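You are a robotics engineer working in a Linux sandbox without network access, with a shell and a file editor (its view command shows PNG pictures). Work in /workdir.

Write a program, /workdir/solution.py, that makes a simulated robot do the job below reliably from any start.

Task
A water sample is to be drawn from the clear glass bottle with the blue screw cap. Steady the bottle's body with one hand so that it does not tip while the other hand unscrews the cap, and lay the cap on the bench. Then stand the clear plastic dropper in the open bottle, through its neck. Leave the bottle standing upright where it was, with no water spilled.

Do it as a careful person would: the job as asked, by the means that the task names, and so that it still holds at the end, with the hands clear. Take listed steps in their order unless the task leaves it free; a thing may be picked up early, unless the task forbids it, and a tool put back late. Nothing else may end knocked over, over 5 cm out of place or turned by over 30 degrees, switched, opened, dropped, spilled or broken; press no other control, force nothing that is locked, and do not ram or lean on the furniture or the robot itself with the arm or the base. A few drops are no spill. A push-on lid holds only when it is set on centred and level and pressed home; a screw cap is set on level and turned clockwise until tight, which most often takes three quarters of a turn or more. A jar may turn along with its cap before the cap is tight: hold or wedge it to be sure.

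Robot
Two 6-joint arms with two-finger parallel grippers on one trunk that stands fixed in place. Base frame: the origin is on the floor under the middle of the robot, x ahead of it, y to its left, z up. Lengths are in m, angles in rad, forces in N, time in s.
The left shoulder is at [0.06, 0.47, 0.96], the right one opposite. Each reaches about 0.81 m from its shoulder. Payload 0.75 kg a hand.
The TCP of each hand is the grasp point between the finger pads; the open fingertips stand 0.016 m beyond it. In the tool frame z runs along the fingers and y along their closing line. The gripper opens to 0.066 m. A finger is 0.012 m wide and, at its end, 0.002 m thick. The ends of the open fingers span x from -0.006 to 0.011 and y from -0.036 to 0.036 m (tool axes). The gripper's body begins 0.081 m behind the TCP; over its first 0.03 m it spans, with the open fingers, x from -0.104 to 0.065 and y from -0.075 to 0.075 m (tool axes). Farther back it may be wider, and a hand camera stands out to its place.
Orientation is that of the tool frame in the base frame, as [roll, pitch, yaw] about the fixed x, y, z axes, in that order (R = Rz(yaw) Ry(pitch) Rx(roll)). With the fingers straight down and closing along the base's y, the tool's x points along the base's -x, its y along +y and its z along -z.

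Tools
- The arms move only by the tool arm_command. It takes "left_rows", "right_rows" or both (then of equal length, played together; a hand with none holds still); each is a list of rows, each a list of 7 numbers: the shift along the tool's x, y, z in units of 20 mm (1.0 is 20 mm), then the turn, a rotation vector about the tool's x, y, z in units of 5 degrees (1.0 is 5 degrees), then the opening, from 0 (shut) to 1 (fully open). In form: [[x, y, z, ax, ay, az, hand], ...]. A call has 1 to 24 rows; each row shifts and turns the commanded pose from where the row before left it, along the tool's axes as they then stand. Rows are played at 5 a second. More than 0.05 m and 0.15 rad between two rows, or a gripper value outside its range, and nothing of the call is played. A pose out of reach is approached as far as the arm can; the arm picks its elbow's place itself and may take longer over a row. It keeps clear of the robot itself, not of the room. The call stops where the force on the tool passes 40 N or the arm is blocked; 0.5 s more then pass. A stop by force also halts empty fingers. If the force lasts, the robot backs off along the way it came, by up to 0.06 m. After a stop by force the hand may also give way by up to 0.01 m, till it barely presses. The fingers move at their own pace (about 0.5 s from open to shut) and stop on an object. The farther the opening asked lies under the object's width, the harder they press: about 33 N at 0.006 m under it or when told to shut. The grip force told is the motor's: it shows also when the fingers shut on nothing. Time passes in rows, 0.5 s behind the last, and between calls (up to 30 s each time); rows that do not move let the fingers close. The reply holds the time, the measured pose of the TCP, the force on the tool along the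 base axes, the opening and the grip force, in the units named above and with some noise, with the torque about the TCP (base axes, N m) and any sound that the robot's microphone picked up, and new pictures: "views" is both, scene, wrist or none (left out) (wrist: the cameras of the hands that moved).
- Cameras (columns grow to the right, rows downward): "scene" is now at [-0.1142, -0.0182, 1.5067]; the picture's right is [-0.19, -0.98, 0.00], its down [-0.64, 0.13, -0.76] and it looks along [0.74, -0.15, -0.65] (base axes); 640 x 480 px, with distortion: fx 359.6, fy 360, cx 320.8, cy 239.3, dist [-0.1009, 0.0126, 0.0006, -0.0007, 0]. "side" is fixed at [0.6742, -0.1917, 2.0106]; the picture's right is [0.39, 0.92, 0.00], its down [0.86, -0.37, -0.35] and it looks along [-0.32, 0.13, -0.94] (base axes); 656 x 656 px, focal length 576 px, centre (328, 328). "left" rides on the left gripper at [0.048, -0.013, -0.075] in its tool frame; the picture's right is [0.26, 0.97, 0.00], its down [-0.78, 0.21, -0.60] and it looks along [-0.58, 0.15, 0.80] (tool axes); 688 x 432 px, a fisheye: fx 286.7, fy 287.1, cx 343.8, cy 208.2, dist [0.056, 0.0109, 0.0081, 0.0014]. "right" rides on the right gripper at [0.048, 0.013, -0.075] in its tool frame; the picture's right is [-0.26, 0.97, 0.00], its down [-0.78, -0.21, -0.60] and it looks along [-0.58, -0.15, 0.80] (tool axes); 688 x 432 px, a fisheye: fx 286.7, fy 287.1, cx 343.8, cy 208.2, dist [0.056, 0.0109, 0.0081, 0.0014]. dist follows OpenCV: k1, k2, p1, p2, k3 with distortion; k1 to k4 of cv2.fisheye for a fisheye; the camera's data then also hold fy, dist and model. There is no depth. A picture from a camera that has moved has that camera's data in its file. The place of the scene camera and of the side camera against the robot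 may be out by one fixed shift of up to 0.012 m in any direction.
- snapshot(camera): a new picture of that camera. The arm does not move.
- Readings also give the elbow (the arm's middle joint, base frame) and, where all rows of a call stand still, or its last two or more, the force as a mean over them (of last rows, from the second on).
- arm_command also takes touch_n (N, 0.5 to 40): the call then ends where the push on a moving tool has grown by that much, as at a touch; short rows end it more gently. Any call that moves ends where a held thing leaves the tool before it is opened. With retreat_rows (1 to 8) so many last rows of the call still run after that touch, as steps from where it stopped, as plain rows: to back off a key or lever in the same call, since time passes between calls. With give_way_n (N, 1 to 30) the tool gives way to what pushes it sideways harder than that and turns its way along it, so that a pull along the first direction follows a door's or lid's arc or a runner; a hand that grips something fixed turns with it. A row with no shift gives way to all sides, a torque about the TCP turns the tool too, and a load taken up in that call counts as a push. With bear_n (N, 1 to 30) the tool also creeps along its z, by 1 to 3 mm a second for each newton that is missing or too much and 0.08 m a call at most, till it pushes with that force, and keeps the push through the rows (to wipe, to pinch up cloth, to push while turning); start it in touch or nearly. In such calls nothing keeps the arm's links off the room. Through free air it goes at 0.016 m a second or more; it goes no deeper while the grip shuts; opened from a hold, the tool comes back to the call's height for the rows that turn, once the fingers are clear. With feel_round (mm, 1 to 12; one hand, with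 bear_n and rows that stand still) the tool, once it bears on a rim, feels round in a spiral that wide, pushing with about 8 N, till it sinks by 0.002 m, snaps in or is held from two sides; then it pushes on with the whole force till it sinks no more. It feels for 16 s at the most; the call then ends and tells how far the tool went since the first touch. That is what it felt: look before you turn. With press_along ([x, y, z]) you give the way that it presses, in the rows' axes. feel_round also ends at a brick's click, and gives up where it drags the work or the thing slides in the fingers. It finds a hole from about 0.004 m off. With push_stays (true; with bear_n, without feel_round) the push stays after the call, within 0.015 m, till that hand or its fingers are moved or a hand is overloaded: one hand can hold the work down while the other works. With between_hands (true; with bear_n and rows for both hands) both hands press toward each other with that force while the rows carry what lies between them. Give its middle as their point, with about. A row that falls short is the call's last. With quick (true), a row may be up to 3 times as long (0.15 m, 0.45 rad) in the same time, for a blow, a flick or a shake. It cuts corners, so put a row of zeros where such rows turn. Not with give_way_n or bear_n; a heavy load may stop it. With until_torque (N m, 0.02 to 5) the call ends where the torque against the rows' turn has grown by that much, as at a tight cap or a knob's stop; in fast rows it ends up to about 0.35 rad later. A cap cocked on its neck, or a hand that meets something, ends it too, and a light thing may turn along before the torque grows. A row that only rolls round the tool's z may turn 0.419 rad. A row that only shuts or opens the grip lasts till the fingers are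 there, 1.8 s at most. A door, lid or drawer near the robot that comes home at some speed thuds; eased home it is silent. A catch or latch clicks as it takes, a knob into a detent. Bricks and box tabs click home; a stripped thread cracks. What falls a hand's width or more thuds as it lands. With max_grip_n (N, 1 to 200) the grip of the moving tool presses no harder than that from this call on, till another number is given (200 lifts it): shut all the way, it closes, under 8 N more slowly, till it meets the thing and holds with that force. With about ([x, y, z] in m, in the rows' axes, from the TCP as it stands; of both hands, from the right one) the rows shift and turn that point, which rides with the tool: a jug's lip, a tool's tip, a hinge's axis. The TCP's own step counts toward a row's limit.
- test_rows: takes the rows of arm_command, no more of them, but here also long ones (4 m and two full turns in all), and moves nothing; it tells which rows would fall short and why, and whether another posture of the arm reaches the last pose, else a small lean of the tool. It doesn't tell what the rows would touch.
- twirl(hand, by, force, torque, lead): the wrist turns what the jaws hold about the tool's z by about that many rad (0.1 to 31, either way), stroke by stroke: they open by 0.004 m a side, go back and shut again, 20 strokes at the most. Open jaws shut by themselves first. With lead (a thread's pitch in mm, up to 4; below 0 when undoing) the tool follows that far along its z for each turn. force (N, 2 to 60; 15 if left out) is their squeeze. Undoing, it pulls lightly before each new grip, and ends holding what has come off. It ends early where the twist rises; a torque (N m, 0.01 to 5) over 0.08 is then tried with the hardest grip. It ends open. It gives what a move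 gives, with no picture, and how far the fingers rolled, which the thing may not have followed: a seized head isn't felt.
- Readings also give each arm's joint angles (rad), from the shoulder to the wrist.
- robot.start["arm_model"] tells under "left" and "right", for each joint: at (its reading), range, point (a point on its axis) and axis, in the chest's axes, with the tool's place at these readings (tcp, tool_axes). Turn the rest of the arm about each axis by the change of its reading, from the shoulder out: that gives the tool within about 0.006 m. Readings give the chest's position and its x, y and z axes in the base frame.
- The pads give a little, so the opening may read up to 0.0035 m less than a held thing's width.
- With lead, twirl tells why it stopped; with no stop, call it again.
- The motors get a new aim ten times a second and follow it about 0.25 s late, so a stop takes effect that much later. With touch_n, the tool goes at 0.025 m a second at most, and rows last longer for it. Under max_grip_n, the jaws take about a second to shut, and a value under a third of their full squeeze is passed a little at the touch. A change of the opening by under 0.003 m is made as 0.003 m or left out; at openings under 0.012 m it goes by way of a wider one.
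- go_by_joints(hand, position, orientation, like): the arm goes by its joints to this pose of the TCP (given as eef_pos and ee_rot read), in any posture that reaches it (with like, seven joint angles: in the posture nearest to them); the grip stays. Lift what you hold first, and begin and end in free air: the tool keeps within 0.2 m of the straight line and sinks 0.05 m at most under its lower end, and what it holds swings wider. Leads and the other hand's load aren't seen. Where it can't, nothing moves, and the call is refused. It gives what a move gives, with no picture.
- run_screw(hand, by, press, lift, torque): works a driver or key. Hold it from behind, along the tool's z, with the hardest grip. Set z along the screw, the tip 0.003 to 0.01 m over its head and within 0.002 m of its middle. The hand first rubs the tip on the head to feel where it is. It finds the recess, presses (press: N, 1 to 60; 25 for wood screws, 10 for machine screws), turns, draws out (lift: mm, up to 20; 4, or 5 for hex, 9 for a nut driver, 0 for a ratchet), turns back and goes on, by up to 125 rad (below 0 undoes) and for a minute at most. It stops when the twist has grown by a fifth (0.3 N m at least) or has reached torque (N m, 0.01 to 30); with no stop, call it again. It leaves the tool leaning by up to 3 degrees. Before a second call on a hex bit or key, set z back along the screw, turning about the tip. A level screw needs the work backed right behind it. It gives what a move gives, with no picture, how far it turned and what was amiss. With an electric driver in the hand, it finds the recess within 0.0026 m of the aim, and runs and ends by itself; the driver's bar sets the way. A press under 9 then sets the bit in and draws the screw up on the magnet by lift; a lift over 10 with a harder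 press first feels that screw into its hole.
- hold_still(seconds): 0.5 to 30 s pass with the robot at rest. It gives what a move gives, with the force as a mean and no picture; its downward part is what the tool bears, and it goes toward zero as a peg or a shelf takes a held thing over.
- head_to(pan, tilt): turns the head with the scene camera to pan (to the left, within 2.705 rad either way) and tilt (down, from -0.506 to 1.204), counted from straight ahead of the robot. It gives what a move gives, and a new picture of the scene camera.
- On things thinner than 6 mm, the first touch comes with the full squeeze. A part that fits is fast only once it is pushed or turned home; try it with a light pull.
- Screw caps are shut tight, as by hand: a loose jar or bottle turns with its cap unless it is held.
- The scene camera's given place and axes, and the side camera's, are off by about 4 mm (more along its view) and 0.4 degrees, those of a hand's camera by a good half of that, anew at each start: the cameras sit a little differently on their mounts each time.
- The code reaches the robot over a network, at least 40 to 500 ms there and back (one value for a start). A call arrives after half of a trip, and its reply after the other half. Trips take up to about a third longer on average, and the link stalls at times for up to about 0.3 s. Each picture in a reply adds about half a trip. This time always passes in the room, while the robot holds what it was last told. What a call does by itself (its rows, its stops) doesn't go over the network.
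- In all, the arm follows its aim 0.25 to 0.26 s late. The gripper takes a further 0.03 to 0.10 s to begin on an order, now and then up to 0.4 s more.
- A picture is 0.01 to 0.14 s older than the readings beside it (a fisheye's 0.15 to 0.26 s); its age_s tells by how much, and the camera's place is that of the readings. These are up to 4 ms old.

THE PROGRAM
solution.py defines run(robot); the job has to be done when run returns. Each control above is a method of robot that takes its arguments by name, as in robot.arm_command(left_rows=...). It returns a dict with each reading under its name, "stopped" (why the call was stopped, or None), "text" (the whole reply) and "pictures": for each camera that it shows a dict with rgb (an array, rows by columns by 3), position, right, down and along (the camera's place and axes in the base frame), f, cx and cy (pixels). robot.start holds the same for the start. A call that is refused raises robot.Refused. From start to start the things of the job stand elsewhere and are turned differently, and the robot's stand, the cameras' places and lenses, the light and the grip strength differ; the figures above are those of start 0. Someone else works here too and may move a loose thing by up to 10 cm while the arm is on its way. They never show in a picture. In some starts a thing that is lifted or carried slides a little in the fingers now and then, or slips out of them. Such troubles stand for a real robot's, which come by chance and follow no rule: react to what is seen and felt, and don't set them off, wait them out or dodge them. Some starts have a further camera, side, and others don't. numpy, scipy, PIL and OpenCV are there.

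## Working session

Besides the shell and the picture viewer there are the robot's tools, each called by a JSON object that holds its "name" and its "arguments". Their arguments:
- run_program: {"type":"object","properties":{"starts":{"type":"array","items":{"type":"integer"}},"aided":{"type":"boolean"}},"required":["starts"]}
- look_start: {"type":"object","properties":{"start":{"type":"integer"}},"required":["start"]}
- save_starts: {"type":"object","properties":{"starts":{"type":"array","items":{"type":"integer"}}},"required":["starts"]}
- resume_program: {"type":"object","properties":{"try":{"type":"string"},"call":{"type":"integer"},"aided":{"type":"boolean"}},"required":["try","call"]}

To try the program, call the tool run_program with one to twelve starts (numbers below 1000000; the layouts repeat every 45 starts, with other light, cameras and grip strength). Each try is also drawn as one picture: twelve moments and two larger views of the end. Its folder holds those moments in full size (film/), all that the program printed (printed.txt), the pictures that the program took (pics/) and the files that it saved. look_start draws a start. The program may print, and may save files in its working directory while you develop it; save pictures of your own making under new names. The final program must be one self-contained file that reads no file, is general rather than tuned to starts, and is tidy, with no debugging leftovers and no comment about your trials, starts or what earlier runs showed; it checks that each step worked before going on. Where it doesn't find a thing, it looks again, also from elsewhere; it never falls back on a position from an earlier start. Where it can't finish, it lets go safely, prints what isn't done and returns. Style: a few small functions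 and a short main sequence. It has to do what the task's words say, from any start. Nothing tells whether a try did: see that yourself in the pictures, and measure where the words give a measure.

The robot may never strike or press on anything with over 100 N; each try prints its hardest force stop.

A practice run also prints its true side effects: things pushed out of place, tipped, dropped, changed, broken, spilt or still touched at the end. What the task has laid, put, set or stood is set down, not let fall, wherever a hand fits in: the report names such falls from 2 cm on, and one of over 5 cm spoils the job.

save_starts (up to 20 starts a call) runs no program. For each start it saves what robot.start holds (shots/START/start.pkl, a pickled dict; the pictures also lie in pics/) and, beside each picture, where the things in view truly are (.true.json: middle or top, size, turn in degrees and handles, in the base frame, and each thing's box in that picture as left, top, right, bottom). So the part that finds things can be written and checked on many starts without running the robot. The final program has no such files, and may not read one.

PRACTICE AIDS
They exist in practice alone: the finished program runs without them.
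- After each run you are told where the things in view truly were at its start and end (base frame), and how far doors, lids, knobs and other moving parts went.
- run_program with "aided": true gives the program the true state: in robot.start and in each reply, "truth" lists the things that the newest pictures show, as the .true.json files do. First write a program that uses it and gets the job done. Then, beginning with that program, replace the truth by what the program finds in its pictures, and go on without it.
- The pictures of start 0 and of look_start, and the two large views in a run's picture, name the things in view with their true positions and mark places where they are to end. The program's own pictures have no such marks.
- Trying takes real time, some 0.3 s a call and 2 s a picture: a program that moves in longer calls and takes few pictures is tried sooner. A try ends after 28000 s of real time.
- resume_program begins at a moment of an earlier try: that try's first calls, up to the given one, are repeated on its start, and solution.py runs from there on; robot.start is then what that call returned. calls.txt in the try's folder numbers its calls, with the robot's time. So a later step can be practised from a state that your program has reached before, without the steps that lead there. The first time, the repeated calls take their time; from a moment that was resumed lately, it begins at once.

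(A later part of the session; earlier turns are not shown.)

View /workdir/v/a.jpg

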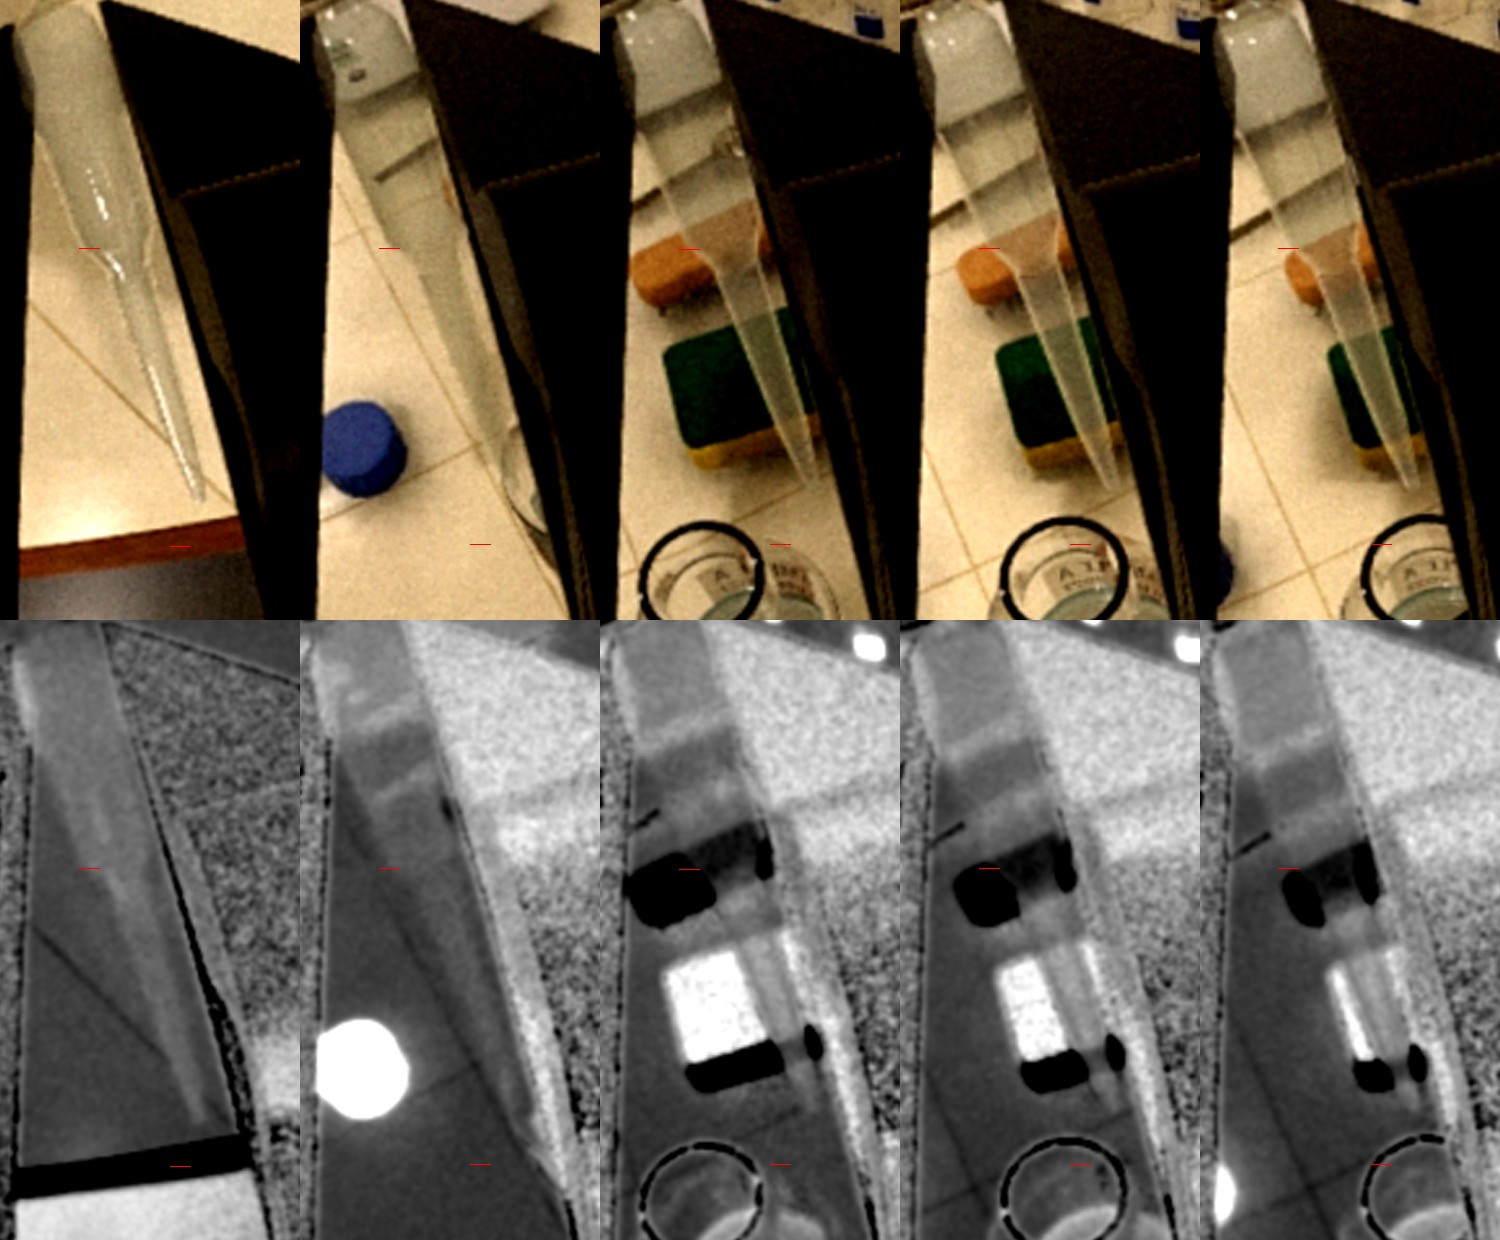

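```bash
cd /workdir/dev; wc -l *.py; cat head.py vision.py
```

```text
     2 aid.py
    46 base0.py
    23 cam.py
    58 capfit.py
     6 data.py
    37 dev_tail.py
    20 devrig.py
    27 e1.py
    17 e2.py
    23 e3.py
    23 e4.py
    73 head.py
   221 job.py
    81 job1.py
    72 job2.py
    22 kin0.py
    16 lay.py
    47 loc.py
     7 logs.py
    49 man.py
    15 mont.py
   187 motion.py
   164 motion_old.py
   138 plan.py
    16 t1.py
    27 t10.py
    21 t11.py
    15 t12.py
    69 t13.py
    55 t13b.py
    43 t14.py
    13 t15.py
     1 t16.py
    27 t17.py
    23 t18.py
    19 t19.py
     9 t2.py
    17 t3.py
    11 t4.py
    15 t5.py
    20 t6.py
    11 t7.py
    12 t8.py
     9 t9.py
    99 vis0.py
   199 vision.py
   153 vision_old.py
    39 x1.py
  2297 total
from itertools import product

import cv2
import numpy as np
from scipy.ndimage import map_coordinates
from scipy.optimize import least_squares, minimize
from scipy.spatial.transform import Rotation

UP = np.array([0.0, 0.0, 1.0])
BENCH = 0.910
BOTTLE_RADIUS, MOUTH_LEVEL = 0.035, BENCH + 0.136
CAP_RADIUS, CAP_HEIGHT, CAP_LEVEL = 0.0235, 0.026, BENCH + 0.129
DROPPER_LEVEL = BENCH + 0.0065
DROPPER_SHAPE = np.array([[-77.5, 0], [-75.5, 3.5], [-72, 5.5], [-66, 6.5], [-40, 6.5], [-31, 3.8], [25, 3.7],
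                          [77.5, 1.8]]) * 1e-3
FINGER_EDGES = np.array([[[14.9, 47, -15], [8.7, 33.4, 16], [-1.5, 33.4, 16], [-7.7, 33, -15]],
                         [[-3.5, -33, -15], [-1.5, -33.4, 16], [8.7, -33.4, 16], [14.9, -47, -15]]]) * 1e-3

UPPER_ARM, ELBOW_KINK, FOREARM, HAND = np.hypot(0.05955, 0.3), np.arctan2(0.05955, 0.3), 0.3, 0.2
JOINT_LOW = np.array([-3.0, -1.7, 0.40, -2.97, -1.75, -2.97])
JOINT_HIGH = np.array([3.0, 1.15, 2.7, 2.97, 2.12, 2.97])
STICTION = np.array([2.5, 19.0, 7.0, 1.5, 3.5, 3.0]) * 1e-3
MOST_SAG = np.array([15, 60, 40, 15, 25, 15]) * 1e-3
PARKED = np.array([0, -0.337, 1.585, 0, 1.9, 0])
STROKE = 2.2
FULL_OPENING = 0.066


class Failure(Exception):
    pass


def rot(axis, angle):
    c, s = np.cos(angle), np.sin(angle)
    return np.array({"x": [[1, 0, 0], [0, c, -s], [0, s, c]],
                     "y": [[c, 0, s], [0, 1, 0], [-s, 0, c]],
                     "z": [[c, -s, 0], [s, c, 0], [0, 0, 1]]}[axis], float)


def rotvec(matrix):
    return Rotation.from_matrix(matrix).as_rotvec()


def matrix(vector):
    return Rotation.from_rotvec(vector).as_matrix()


def level(azimuth):
    return np.stack([np.cos(azimuth), np.sin(azimuth), 0 * azimuth], -1)


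def aim(azimuth, pitch, roll=0.0):
    return rot("z", azimuth) @ rot("y", pitch + np.pi / 2) @ rot("z", roll)


def at_height(point, z):
    return np.array([point[0], point[1], z])


def apart(a, b):
    return np.linalg.norm((np.asarray(a) - b)[..., :2], axis=-1)


def grid(centre, reach, step):
    reach = np.broadcast_to(reach, 2)
    xs, ys = (c + np.arange(-round(r / step), round(r / step) + 1) * step for c, r in zip(centre, reach))
    return np.stack(np.meshgrid(xs, ys, [centre[2]], indexing="ij"), -1)[:, :, 0]


def blur(image, sigma):
    return cv2.GaussianBlur(image, (0, 0), sigma)


class View:
    def __init__(self, picture):
        self.rgb = picture["rgb"].astype(np.float32)
        self.origin = np.array(picture["position"], float)
        self.axes = Rotation.from_matrix([picture[k] for k in ("right", "down", "along")]).as_matrix()
        self.focal = np.array([picture["f"], picture.get("fy", picture["f"])])
        self.centre = np.array([picture["cx"], picture["cy"]])
        self.dist = np.array(picture.get("dist", np.zeros(5)), float)
        self.fisheye = picture.get("model") == "fisheye"
        self.grey = self.rgb.mean(2)
        white = np.median(self.rgb[self.grey >= np.percentile(self.grey, 65)], axis=0)
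        self.colour = (self.rgb + 6) / (white + 6)
        smooth = blur(self.colour, 1.2)
        black = (smooth.max(2) < 0.42) & (np.ptp(smooth, axis=2) < 0.09)
        self.black = cv2.morphologyEx(black.astype(np.uint8), cv2.MORPH_OPEN, np.ones((7, 7)))

    def project(self, points):
        x, y, z = np.moveaxis((points - self.origin) @ self.axes.T, -1, 0)
        k = self.dist
        if self.fisheye:
            r = np.hypot(x, y) + 1e-12
            t = np.arctan2(r, z)
            gain = t * np.polyval([*k[3::-1], 1], t * t) / r
            flat = x * gain, y * gain
        else:
            x, y = x / np.maximum(z, 1e-3), y / np.maximum(z, 1e-3)
            r2 = x * x + y * y
            gain = np.polyval([k[4], k[1], k[0], 1], np.minimum(r2, 2))
            flat = (x * gain + 2 * k[2] * x * y + k[3] * (r2 + 2 * x * x),
                    y * gain + 2 * k[3] * x * y + k[2] * (r2 + 2 * y * y))
        return np.stack(flat, -1) * self.focal + self.centre

    def rays(self, pixels):
        flat = (pixels - self.centre) / self.focal
        r = t = np.linalg.norm(flat, axis=-1, keepdims=True) + 1e-12
        for _ in range(12):
            t = (t + r / np.polyval([*self.dist[3::-1], 1], t * t)) / 2
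        return np.concatenate([flat / r * np.sin(t), np.cos(t)], -1) @ self.axes

    def sample(self, image, points, outside=0.0):
        uv = self.project(points).astype(np.float32)
        return cv2.remap(image, uv[..., 0], uv[..., 1], cv2.INTER_LINEAR, borderValue=outside)

    def blueness(self):
        c = blur(self.colour, 0.7)
        return (c[..., 2] - c[..., 0]) / (c[..., 2] + c[..., 0])

    def tint(self):
        c = np.log(self.colour)
        return np.maximum(c[..., 2] - c[..., 0] - 0.3 * np.maximum(c.mean(2), -0.4), -0.5)

    def behind_bottle(self, points, bottle):
        ray = points - self.origin
        nearest = ray[..., :2] @ (bottle - self.origin)[:2] / (ray[..., :2] ** 2).sum(-1)
        share = np.clip(nearest, np.clip((CAP_LEVEL - self.origin[2]) / ray[..., 2], 0, 1), 1)
        return apart(self.origin + ray * share[..., None], bottle) < BOTTLE_RADIUS + 0.01

    def straight_edges(self):
        log = blur(np.log(self.grey + 10), 1.0)
        gx, gy = cv2.Scharr(log, -1, 1, 0), cv2.Scharr(log, -1, 0, 1)
        xx, xy, yy = blur(gx * gx, 4), blur(gx * gy, 4), blur(gy * gy, 4)
        coherence = np.hypot(xx - yy, 2 * xy) / (xx + yy + 1e-9)
        free = cv2.erode(1 - self.black, np.ones((23, 23)), borderValue=0) > 0
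        use = free & (coherence > 0.6) & (gx * gx + gy * gy > xx + yy)
        pixels, across = np.argwhere(use)[:, ::-1], np.arctan2(2 * xy, xx - yy)[use] / 2
        rays = self.rays(pixels)
        normals = np.cross(rays, self.rays(pixels + level(across + np.pi / 2)[:, :2]))
        return rays, normals / np.linalg.norm(normals, axis=1, keepdims=True), coherence[use] ** 2

    def misalignment(self, turn):
        """The rotation that makes the straight edges in the picture run along the room's axes."""
        rays, normals, trust = self.straight_edges()
        each = np.arange(len(rays))
        for spread in np.radians(np.r_[np.geomspace(5, 0.8, 20), [0.8] * 5]):
            n, lever = normals @ turn.T, np.sqrt(1.00001 - (rays @ turn.T) ** 2)
            axis = np.abs(n / lever).argmin(1)
            miss, J = (n / lever)[each, axis], np.cross(n, np.eye(3)[axis]) / lever[each, axis, None]
            weighted = J.T * trust / (1 + (miss / spread) ** 2) ** 2
            turn = matrix(-np.linalg.solve(weighted @ J + 0.1 * np.eye(3), weighted @ miss)) @ turn
        return turn


class Bench:
    STEP = 0.004

    def __init__(self, view, bottle):
        self.points = grid([0.48, 0, BENCH], [0.32, 0.6], self.STEP)
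        colour = view.sample(blur(view.colour, 0.8), self.points)
        tile = (colour.min(2) > 0.45) & (np.ptp(colour, axis=2) < 0.16)
        tile = cv2.morphologyEx(tile.astype(np.uint8), cv2.MORPH_OPEN, np.ones((5, 5)))
        labels = cv2.connectedComponents(tile, connectivity=4)[1]
        around = (apart(self.points, bottle) < 0.15) & (labels > 0)
        tile = (labels == np.bincount(labels[around], minlength=2).argmax()).astype(np.uint8)
        top = cv2.fillConvexPoly(np.zeros_like(tile), cv2.convexHull(cv2.findNonZero(tile)), 1)
        tile |= top & view.behind_bottle(self.points, bottle)
        things = cv2.erode(top, np.ones((7, 7))) & (1 - tile)
        self.room = self.distance(tile)
        self.bare = (self.distance(1 - top) < 0.05) & (self.distance(1 - things) > 0.012)

    def distance(self, mask):
        return cv2.distanceTransform(mask, cv2.DIST_L2, 5) * self.STEP

    def value(self, field, points):
        index = (points[..., :2] - self.points[0, 0, :2]) / self.STEP
        return map_coordinates(field, np.moveaxis(np.atleast_2d(index), -1, 0), order=1, mode="nearest")


def cap_outline(view, centre, count):
    """Offsets from the cap's middle to evenly spaced points of its silhouette."""
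    ring = level(np.linspace(0, 2 * np.pi, 48, endpoint=False)) * CAP_RADIUS
    rims = np.vstack([ring * 0.985 + UP * CAP_HEIGHT / 2, ring - UP * CAP_HEIGHT / 2])
    uv = view.project(centre + rims)
    hull = cv2.convexHull(uv.astype(np.float32), returnPoints=False)[:, 0]
    hull = np.r_[hull, hull[0]]
    run = np.r_[0, np.cumsum(np.linalg.norm(np.diff(uv[hull], axis=0), axis=1))]
    even = np.linspace(0, run[-1], count, endpoint=False)
    return np.stack([np.interp(even, run, rims[hull, i]) for i in range(3)], 1)


def spot_cap(view, centre, reach):
    points = grid(centre, reach, 0.004).reshape(-1, 1, 3)
    blue = np.clip(view.blueness() / 0.25, 0, 1)
    outline = cap_outline(view, centre, 32)
    inner = view.sample(blue, points + np.vstack([outline * 0.8, outline[::4] * 0.4])).mean(1)
    score = inner - 0.7 * view.sample(blue, points + outline * 1.25).mean(1)
    return points[score.argmax(), 0] if score.max() > 0.45 else None


def fit_edges(view, image, offsets, along, centre, span, contrast):
    """Shifts an outline onto the nearest falling edges of the image; also gives the share that lies on them."""
    uv = view.project(centre + offsets)
    outward = (view.project(centre + offsets + 0.01 * along) - uv)[:, ::-1] * [1, -1]
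    outward /= np.linalg.norm(outward, axis=1, keepdims=True)
    probes = uv[:, None] + np.arange(-span, span, 0.25)[:, None] * outward[:, None]
    profile = map_coordinates(image, probes.T[::-1], order=1, mode="nearest").T
    drop = profile[:, :-8] - profile[:, 8:]
    edge, clear = probes[np.arange(len(uv)), drop.argmax(1) + 4], drop.max(1) > contrast
    if clear.mean() < 0.25:
        return centre, 0.0
    fit = least_squares(lambda c: ((view.project(c + offsets) - edge) * outward).sum(1)[clear], centre,
                        loss="cauchy", f_scale=max(0.4, 0.075 * span), x_scale=0.001)
    return fit.x, (np.abs(fit.fun) < 1.2).sum() / len(uv)


def fit_cap(view, centre):
    blue = view.blueness()
    for reach in (1.0, 0.7, 0.4, 0.24, 0.16, 0.16):
        outline = cap_outline(view, centre, 80)
        uv = view.project(centre + outline)
        span = max(3, reach * apart(uv, uv.mean(0)).mean())
        along = np.roll(outline, -1, 0) - np.roll(outline, 1, 0)
        centre, share = fit_edges(view, blue, outline, along, centre, span, 0.1)
    return centre if share > 0.4 else None


def fit_fingers(view, tcp, R, side):
    """Where the TCP seems to be, going by the outline of the open fingers."""
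    corners = FINGER_EDGES * [1, side, 1] @ R.T
    offsets = np.linspace(corners[:, :-1], corners[:, 1:], 14)[1:-1]
    along = np.broadcast_to(-side * np.diff(corners, axis=1), offsets.shape)
    dark = -blur(np.log(view.grey + 10), 0.6)
    for span in (24, 14, 8, 4, 4):
        tcp, share = fit_edges(view, dark, offsets.reshape(-1, 3), along.reshape(-1, 3), tcp, span, 0.2)
    return tcp, share


def dropper_edge():
    s = np.linspace(DROPPER_SHAPE[0, 0], DROPPER_SHAPE[-1, 0], 156)
    edge = np.stack([s, np.interp(s, *DROPPER_SHAPE.T)], 1)
    along = np.gradient(edge, axis=0)
    return edge, np.stack([along[:, 1], -along[:, 0]], 1) / 0.155


def spot_dropper(view, centre, reach, allowed, heading=None, step=0.002):
    points = grid(centre, np.add(reach, 0.08), step)
    tint = blur(view.sample(view.tint(), points), max(0.0013 / step, 0.9))
    slope = np.stack(np.gradient(tint, step * 1e3), -1)
    hidden = view.sample(cv2.dilate(view.black, np.ones((5, 5))), points, 1)
    seen = (cv2.dilate(hidden, np.ones((5, 5))) == 0) & allowed(points)
    slope = (slope / (np.linalg.norm(slope, axis=2, keepdims=True) + 0.004) * seen[..., None]).astype(np.float32)
    edge, inward = dropper_edge()
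    half = int(0.08 / step)
    found = []
    for angle in np.radians(np.arange(0, 360, 3)) if heading is None else heading + np.radians(np.arange(-12, 13)):
        sides = []
        for mirror in ([1, 1], [1, -1]):
            turn = rot("z", angle)[:2, :2]
            kernel = np.zeros((2 * half + 1, 2 * half + 1, 2), np.float32)
            i, j = np.round(edge * mirror @ turn.T / step + half).astype(int).T
            np.add.at(kernel, (i, j), inward * mirror @ turn.T)
            sides.append(cv2.matchTemplate(slope, kernel, cv2.TM_CCORR))
        score = np.minimum(*sides)
        i, j = np.unravel_index(score.argmax(), score.shape)
        found.append((score[i, j], points[i + half, j + half], angle))
    score, *dropper = max(found, key=lambda candidate: candidate[0])
    print("   dropper score %.2f" % score)
    return dropper if score > (0.38 if heading is None else 0.2) else None
```

```bash
cd /workdir/dev; cat motion.py plan.py
```

```text
class Rig:
    def __init__(self, robot):
        self.robot, self.state = robot, dict(robot.start)

    def call(self, tool, **arguments):
        reply = getattr(self.robot, tool)(**arguments)
        self.state.update(reply)
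        return reply

    def snapshot(self, camera):
        return View(self.call("snapshot", camera=camera)["pictures"][camera])


class Arm:
    def __init__(self, rig, name):
        self.rig, self.name = rig, name
        self.side = 1 if name == "left" else -1
        self.signs = np.array([-self.side, 1, 1, -self.side, 1, -self.side])
        self.shoulder = np.array(rig.state["chest position"]) + rig.state["arm_model"][name]["point"][1]
        self.twist, self.shift = np.eye(3), np.zeros(3)
        self.bias, self.slack = np.zeros(6), np.zeros(6)
        self.command, self.opening = self.read_pose(), 1.0
        self.mount, self.mount_trust = np.zeros(3), 0.7
        self.check_mount(View(rig.state["pictures"][name]))

    def reading(self, key):
        return self.rig.state[f"{self.name}_{key}"]

    def read_pose(self):
        return np.array(self.reading("eef_pos")), Rotation.from_euler("xyz", self.reading("ee_rot")).as_matrix()

    def as_read(self, p, R):
        read = self.twist.T @ R
        return p - self.shift + HAND * (read - R)[:, 2], read

    def pose(self):
        p, read = self.read_pose()
        R = self.twist @ read
        return p + self.shift + HAND * (R - read)[:, 2], R

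    def joints(self):
        return self.refine(np.delete(self.reading("joint angles"), 2) * self.signs, *self.read_pose())

    def bearing(self, point):
        return np.arctan2(*(point - self.shoulder)[1::-1])

    def check_mount(self, view):
        """Finds how far the camera sits off its given place on the hand."""
        p, R = self.read_pose()
        seen, trust = fit_fingers(view, p, R, self.side)
        if self.opening == 1 and trust >= self.mount_trust:
            self.mount, self.mount_trust = (p - seen) @ R, trust

    def look(self):
        view = self.rig.snapshot(self.name)
        self.check_mount(view)
        twist = view.misalignment(self.twist)
        if np.linalg.norm(rotvec(twist)) < 0.16:
            self.twist = twist
        p, R = self.pose()
        view.origin = p + R @ self.mount + self.twist @ (view.origin - self.read_pose()[0])
        view.axes = view.axes @ self.twist.T
        return view

    def forward(self, q):
        R = rot("z", q[0]) @ rot("y", q[1])
        p = self.shoulder + R @ [0.05955, 0, 0.3]
        R = R @ rot("y", q[2] - np.pi / 2)
        p = p + R[:, 0] * FOREARM
        R = R @ rot("x", q[3]) @ rot("y", q[4]) @ rot("x", q[5])
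        return p + R[:, 0] * HAND, R @ rot("y", np.pi / 2)

    def refine(self, q, p, R):
        """Joints next to q for a pose next to its own; damped, so it stays calm with a straight wrist."""
        def miss(q):
            p1, R1 = self.forward(q)
            return np.r_[p - p1, 0.2 * rotvec(R @ R1.T)]
        for _ in range(2):
            e = miss(q)
            J = np.stack([(e - miss(q + 1e-5 * d)) / 1e-5 for d in np.eye(6)], 1)
            q = q + np.linalg.solve(J.T @ J + 1e-4 * np.eye(6), J.T @ e)
        return q

    def inverse(self, p, R):
        """The joints for a pose; NaN where it is out of reach."""
        p, R = self.as_read(p, R)
        w = p - HAND * R[:, 2] - self.shoulder
        d = np.linalg.norm(w)
        if not 0.1 < d < UPPER_ARM + FOREARM:
            return np.full(6, np.nan)
        lift = np.arccos((UPPER_ARM ** 2 + d * d - FOREARM ** 2) / (2 * UPPER_ARM * d))
        bend = np.arccos((UPPER_ARM ** 2 + FOREARM ** 2 - d * d) / (2 * UPPER_ARM * FOREARM))
        q = [np.arctan2(w[1], w[0]), np.arccos(w[2] / d) - lift - ELBOW_KINK, np.pi - bend + ELBOW_KINK]
        M = (rot("z", q[0]) @ rot("y", q[1] + q[2] - np.pi / 2)).T @ R @ rot("y", -np.pi / 2)
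        return np.array([*q, np.arctan2(M[1, 0], -M[2, 0]), np.arccos(M[0, 0].clip(-1, 1)), np.arctan2(*M[0, 1:])])

    def line(self, p, R, step):
        q = self.joints()
        (p0, R0), (p, R) = self.forward(q), self.as_read(p, R)
        turn = rotvec(R0.T @ R)
        n = int(max(np.linalg.norm(p - p0) / step, np.linalg.norm(turn) / (6 * step))) + 1
        path = []
        for s in np.arange(1, n + 1) / n:
            q = np.clip(self.refine(q, p0 + s * (p - p0), R0 @ matrix(s * turn)), JOINT_LOW - 0.05, JOINT_HIGH + 0.05)
            path.append(q)
        return path

    def rows_to(self, q):
        (p0, R0), (p, R) = self.command, self.forward(q)
        turn = rotvec(R0.T @ R)
        n = int(max(np.linalg.norm(p - p0) / 0.045, np.linalg.norm(turn) / 0.14)) + 1
        self.command = p, R
        return [[*map(float, (R0 @ matrix(turn * i / n)).T @ (p - p0) / n / 0.02),
                 *map(float, np.degrees(turn) / n / 5), self.opening] for i in range(n)]

    def rest(self, count):
        return [[0.0] * 6 + [self.opening]] * count

    def play(self, rows, **options):
        for i in range(0, len(rows), 24):
            if self.rig.call("arm_command", **{self.name + "_rows": rows[i:i + 24]}, **options)["stopped"]:
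                self.command, self.slack = self.read_pose(), np.clip(-self.bias / STICTION, -1, 1)
                return False
        return True

    def settle(self, start, learn):
        """Splits the gap between command and joints into their steady sag and their friction."""
        now = self.joints()
        offset = self.refine(now, *self.command) - now
        if learn:
            slid = (np.abs(now - start) > 0.004) & (np.abs(self.slack) > 0.99)
            held = np.clip(self.bias, offset - STICTION, offset + STICTION)
            self.bias = np.clip(np.where(slid, offset - STICTION * self.slack, held), -MOST_SAG, MOST_SAG)
        self.slack = np.clip((offset - self.bias) / STICTION, -1, 1)

    def follow(self, path, learn=True):
        start = last = self.joints()
        rows = []
        for q in path:
            moving = np.abs(q - last) > 6e-4
            slack = np.where(moving, np.sign(q - last), self.slack)
            if not rows and np.max(np.abs(slack - self.slack) * STICTION) > 0.008:
                rows += self.rows_to(last + self.bias + STICTION * slack)
            self.slack, last = slack, np.where(moving, q, last)
            rows += self.rows_to(q + self.bias + STICTION * slack)
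        done = self.play(rows + self.rest(1))
        if done:
            self.settle(start, learn)
        return done

    def move(self, p, R, step=0.015, tries=1, learn=True):
        for _ in range(tries):
            if not any(self.follow(self.line(p, R, step), learn) for _ in range(2)):
                raise Failure(f"the {self.name} arm is blocked")
            reached, turned = self.pose()
            if np.linalg.norm(reached - p) < 0.0018 and np.linalg.norm(rotvec(turned @ R.T)) < 0.015:
                break

    def travel(self, goal):
        """Goes from one posture to another in an arc over the things on the bench."""
        start = self.joints()
        size = np.abs(goal - start).max()
        share = np.linspace(0, 1, int(size / 0.08) + 4)[1:, None]
        arc = min(0.3, 0.15 * size) * np.sin(np.pi * share) * [0, -1, 0, 0, 0, 0]
        if not self.follow(start + share * (goal - start) + arc):
            raise Failure(f"the {self.name} arm is blocked")

    def reach(self, p, R):
        goal = self.inverse(p, R)
        if np.isnan(goal).any():
            raise Failure(f"the {self.name} arm does not reach that far")
        self.travel(goal.clip(JOINT_LOW, JOINT_HIGH))

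    def park(self):
        self.travel(PARKED)

    def roll(self, angle):
        count = int(abs(angle) / 0.25) + 1
        self.command = self.command[0], self.command[1] @ rot("z", angle)
        return self.play([[0.0] * 5 + [float(np.degrees(angle) / count / 5), self.opening]] * count)

    def grip(self, width):
        self.opening = float(np.clip(width / FULL_OPENING, 0, 1))
        self.play(self.rest(3))
        return self.reading("width")


HOLD_LEVEL, HOLD_PITCH, HOLD_DEPTH = BENCH + 0.073, 0.36, 0.027
BULB_GRIP, FINGER_REACH, GRIP_DEPTH = -0.064, 0.016, 0.0095
HAND_BOXES = np.array([[[-0.012, -0.036, -0.03], [0.014, 0.036, 0.016]],
                       [[-0.022, -0.07, -0.081], [0.025, 0.07, -0.03]],
                       [[-0.104, -0.03, -0.15], [0.065, 0.03, -0.075]],
                       [[-0.04, -0.075, -0.2], [0.04, 0.075, -0.081]]])


def cheapest(options):
    return min(options, key=lambda option: option[0])


def off_segment(points, a, b):
    share = ((points - a) * (b - a))[..., :2].sum(-1) / (apart(a, b) ** 2 + 1e-9)
    return apart(points, a + np.clip(share, 0, 1)[..., None] * (b - a))


def dropper_points(dropper):
    return dropper[0] + np.linspace(-0.0775, 0.0775, 9)[:, None] * level(dropper[1])


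def clearance(p, R, bottle):
    heights = np.linspace(0.02, 0.125, 8)
    local = (at_height(bottle, BENCH) + heights[:, None] * UP - p) @ R
    outside = np.maximum(HAND_BOXES[:, :1] - local, local - HAND_BOXES[:, 1:]).clip(0)
    return (np.linalg.norm(outside, axis=2) - np.interp(heights, [0.085, 0.115], [BOTTLE_RADIUS, 0.02])).min()


def strain(arm, poses):
    """How near a way through these poses comes to the joints' limits or to a straight wrist."""
    path = np.array([arm.inverse(*pose) for pose in poses])
    margin = np.minimum(path - JOINT_LOW, JOINT_HIGH - path)
    if not (margin.min() > 0 and np.all(np.abs(np.diff(path, axis=0)) < 0.9)):
        return np.inf
    cramped = ([0.2, 0.2, 0.5, 0.2, 0.2, 0.2] - margin).max()
    return 3 * max(cramped, 0.3 - path[:, 4].min(), 0) + 0.1 * abs(path[0, 3])


def hold_pose(arm, bottle, back=HOLD_DEPTH, z=HOLD_LEVEL, pitch=HOLD_PITCH):
    azimuth = np.arctan2(*(arm.twist @ aim(arm.bearing(bottle), HOLD_PITCH))[1::-1, 2])
    return at_height(bottle - back * level(azimuth), z), aim(azimuth, pitch)


def survey_pose(arm, point):
    azimuth, pitch = arm.bearing(point), np.interp(apart(point, arm.shoulder), [0.45, 0.75], [np.pi / 2, 0.9])
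    return at_height(point - (0.05 + 0.18 / np.tan(pitch)) * level(azimuth), BENCH + 0.19), aim(azimuth, pitch)


def pick_poses(arm, dropper, along, lean, side, turn):
    centre, heading = dropper
    R = matrix(side * level(heading)) @ aim(heading + turn, np.pi / 2 - lean)
    grip = centre + along * level(heading) - GRIP_DEPTH * R[:, 2]
    return [(grip + 0.17 * UP - 0.07 * level(arm.bearing(grip)), R), (grip - 0.06 * R[:, 2], R), (grip, R)]


def insert_poses(arm, bottle, lean, swing):
    azimuth = arm.bearing(bottle) + swing
    R = aim(azimuth, lean, np.pi)
    return [(at_height(bottle - back * level(azimuth), MOUTH_LEVEL + z) - GRIP_DEPTH * R[:, 2], R)
            for back, z in ((0.06, 0.175), (0, 0.16), (0, 0.09), (0, 0.018))]


def plan_spot(arms, bench, bottle, dropper):
    options = [(np.inf, None, None, None, None)]
    spots = np.vstack([bottle, grid([0.42, 0, CAP_LEVEL], [0.1, 0.26], 0.01).reshape(-1, 3)])
    for (twister, holder), spot in product((arms, arms[::-1]), spots):
        carrier = holder if apart(bottle, holder.shoulder) < 0.76 else twister
        stretch = max(apart(spot, twister.shoulder) - 0.478, apart(spot, holder.shoulder) - 0.76,
                      apart(bottle, carrier.shoulder) - 0.76)
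        if stretch < 0.025 and apart(spot, twister.shoulder) > 0.43:
            room = bench.value(bench.room, np.linspace(bottle, spot, 20))
            crowding = 3 * (np.linspace(min(room[0], 0.06), 0.06, 20) - room).max().clip(0)
            crowding += (0.065 - off_segment(dropper_points(dropper), bottle, spot).min()).clip(0)
            effort = apart(bottle, spot) + apart(spot, holder.shoulder) / 2 + 0.25 * (carrier is twister)
            options.append((effort + 20 * (crowding + max(stretch, 0)), spot, carrier, holder, twister))
    return cheapest(options)[1:]


def plan_cap_place(arm, bench, bottle, home, dropper):
    """A free place off the dropper, off the bottle's way home and off the hand's way to the bottle."""
    places = grid([0.42, 0, BENCH], [0.16, 0.4], 0.01).reshape(-1, 3)
    to_hand = arm.shoulder if apart(bottle, home) > 0.03 else bottle
    lack = np.max([apart(places, arm.shoulder) - 0.52, 0.05 - bench.value(bench.room, places),
                   0.14 - apart(places, bottle), 0.1 - off_segment(places, bottle, home),
                   0.09 - off_segment(places, bottle, to_hand), 0.09 - off_segment(places, home, to_hand),
                   0.1 - apart(places[:, None], dropper_points(dropper)).min(1)], axis=0)
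    return places[(20 * lack.clip(0) + apart(places, bottle)).argmin()]


def plan_insert(arm, bottle, lean):
    return min((strain(arm, insert_poses(arm, bottle, lean, swing)) + 0.2 * abs(swing), swing)
               for swing in (-0.9, -0.6, -0.35, 0.35, 0.6, 0.9))


def pick_strain(arm, dropper, bottle, grip):
    poses = pick_poses(arm, dropper, *grip)
    cost = strain(arm, poses)
    if np.isfinite(cost):
        way = np.vstack([np.linspace(poses[0][0], poses[1][0], 4), poses[2][0]])
        cost += 100 * max(0.022 - min(clearance(p, poses[0][1], bottle) for p in way), 0)
    return cost + 2 * abs(grip[2])


def plan_pick(arms, dropper, bottle):
    options = []
    for arm, lean in product(arms, (0.0, 0.17, 0.35, 0.52, 0.7)):
        ahead = plan_insert(arm, bottle, lean)[0] + 0.5 * abs(lean - 0.25)
        grips = [(BULB_GRIP, lean, side, 0) for side in (0, -0.15, 0.15)]
        options += [(ahead + pick_strain(arm, dropper, bottle, grip), arm, grip) for grip in grips]
    return cheapest(options)


def plan_fetch(arms, dropper, bottle):
    grips = product((-0.055, -0.02, 0.015), (0.0, 0.25, 0.5, 0.7), (0, -0.15, 0.15, -0.3, 0.3), (0, np.pi))
    return cheapest([(pick_strain(arm, dropper, bottle, grip) + 3 * abs(grip[0] + 0.055) + 0.2 * grip[1], arm, grip)
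                     for grip in grips for arm in arms])


def plan_lay(arms, arm, grip, bench, dropper, bottle, cap):
    """The nearest place to lay the dropper from which it can be taken for the bottle."""
    centre, heading = dropper
    moves = product(grid(centre, 0.24, 0.03).reshape(-1, 3), np.arange(-2, 2.1, 0.4))
    options = [(np.inf, None)]
    for place, turn in sorted(moves, key=lambda move: apart(move[0], centre) + 0.08 * abs(move[1])):
        way = [(centre + s * (place - centre), heading + s * turn) for s in np.linspace(0, 1, 6)]
        points = np.array([dropper_points(step) for step in way])
        if bench.value(bench.room, points[-1]).min() < 0.025 or apart(points[-1], cap).min() < 0.065 \
                or apart(points[1:], bottle).min() < 0.06:
            continue
        poses = [pick_poses(arm, step, *grip)[2] for step in way]
        cost = strain(arm, poses) - strain(arm, poses[:1]) + pick_strain(arm, way[-1], bottle, grip) - 2 * abs(grip[2])
        if cost < 0.8 and min(clearance(*pose, bottle) for pose in poses[1:]) > 0.015:
            options.append((max(cost, plan_pick(arms, way[-1], bottle)[0]), way[-1]))
            if options[-1][0] < 0.4:
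                break
    return cheapest(options)[1]
```

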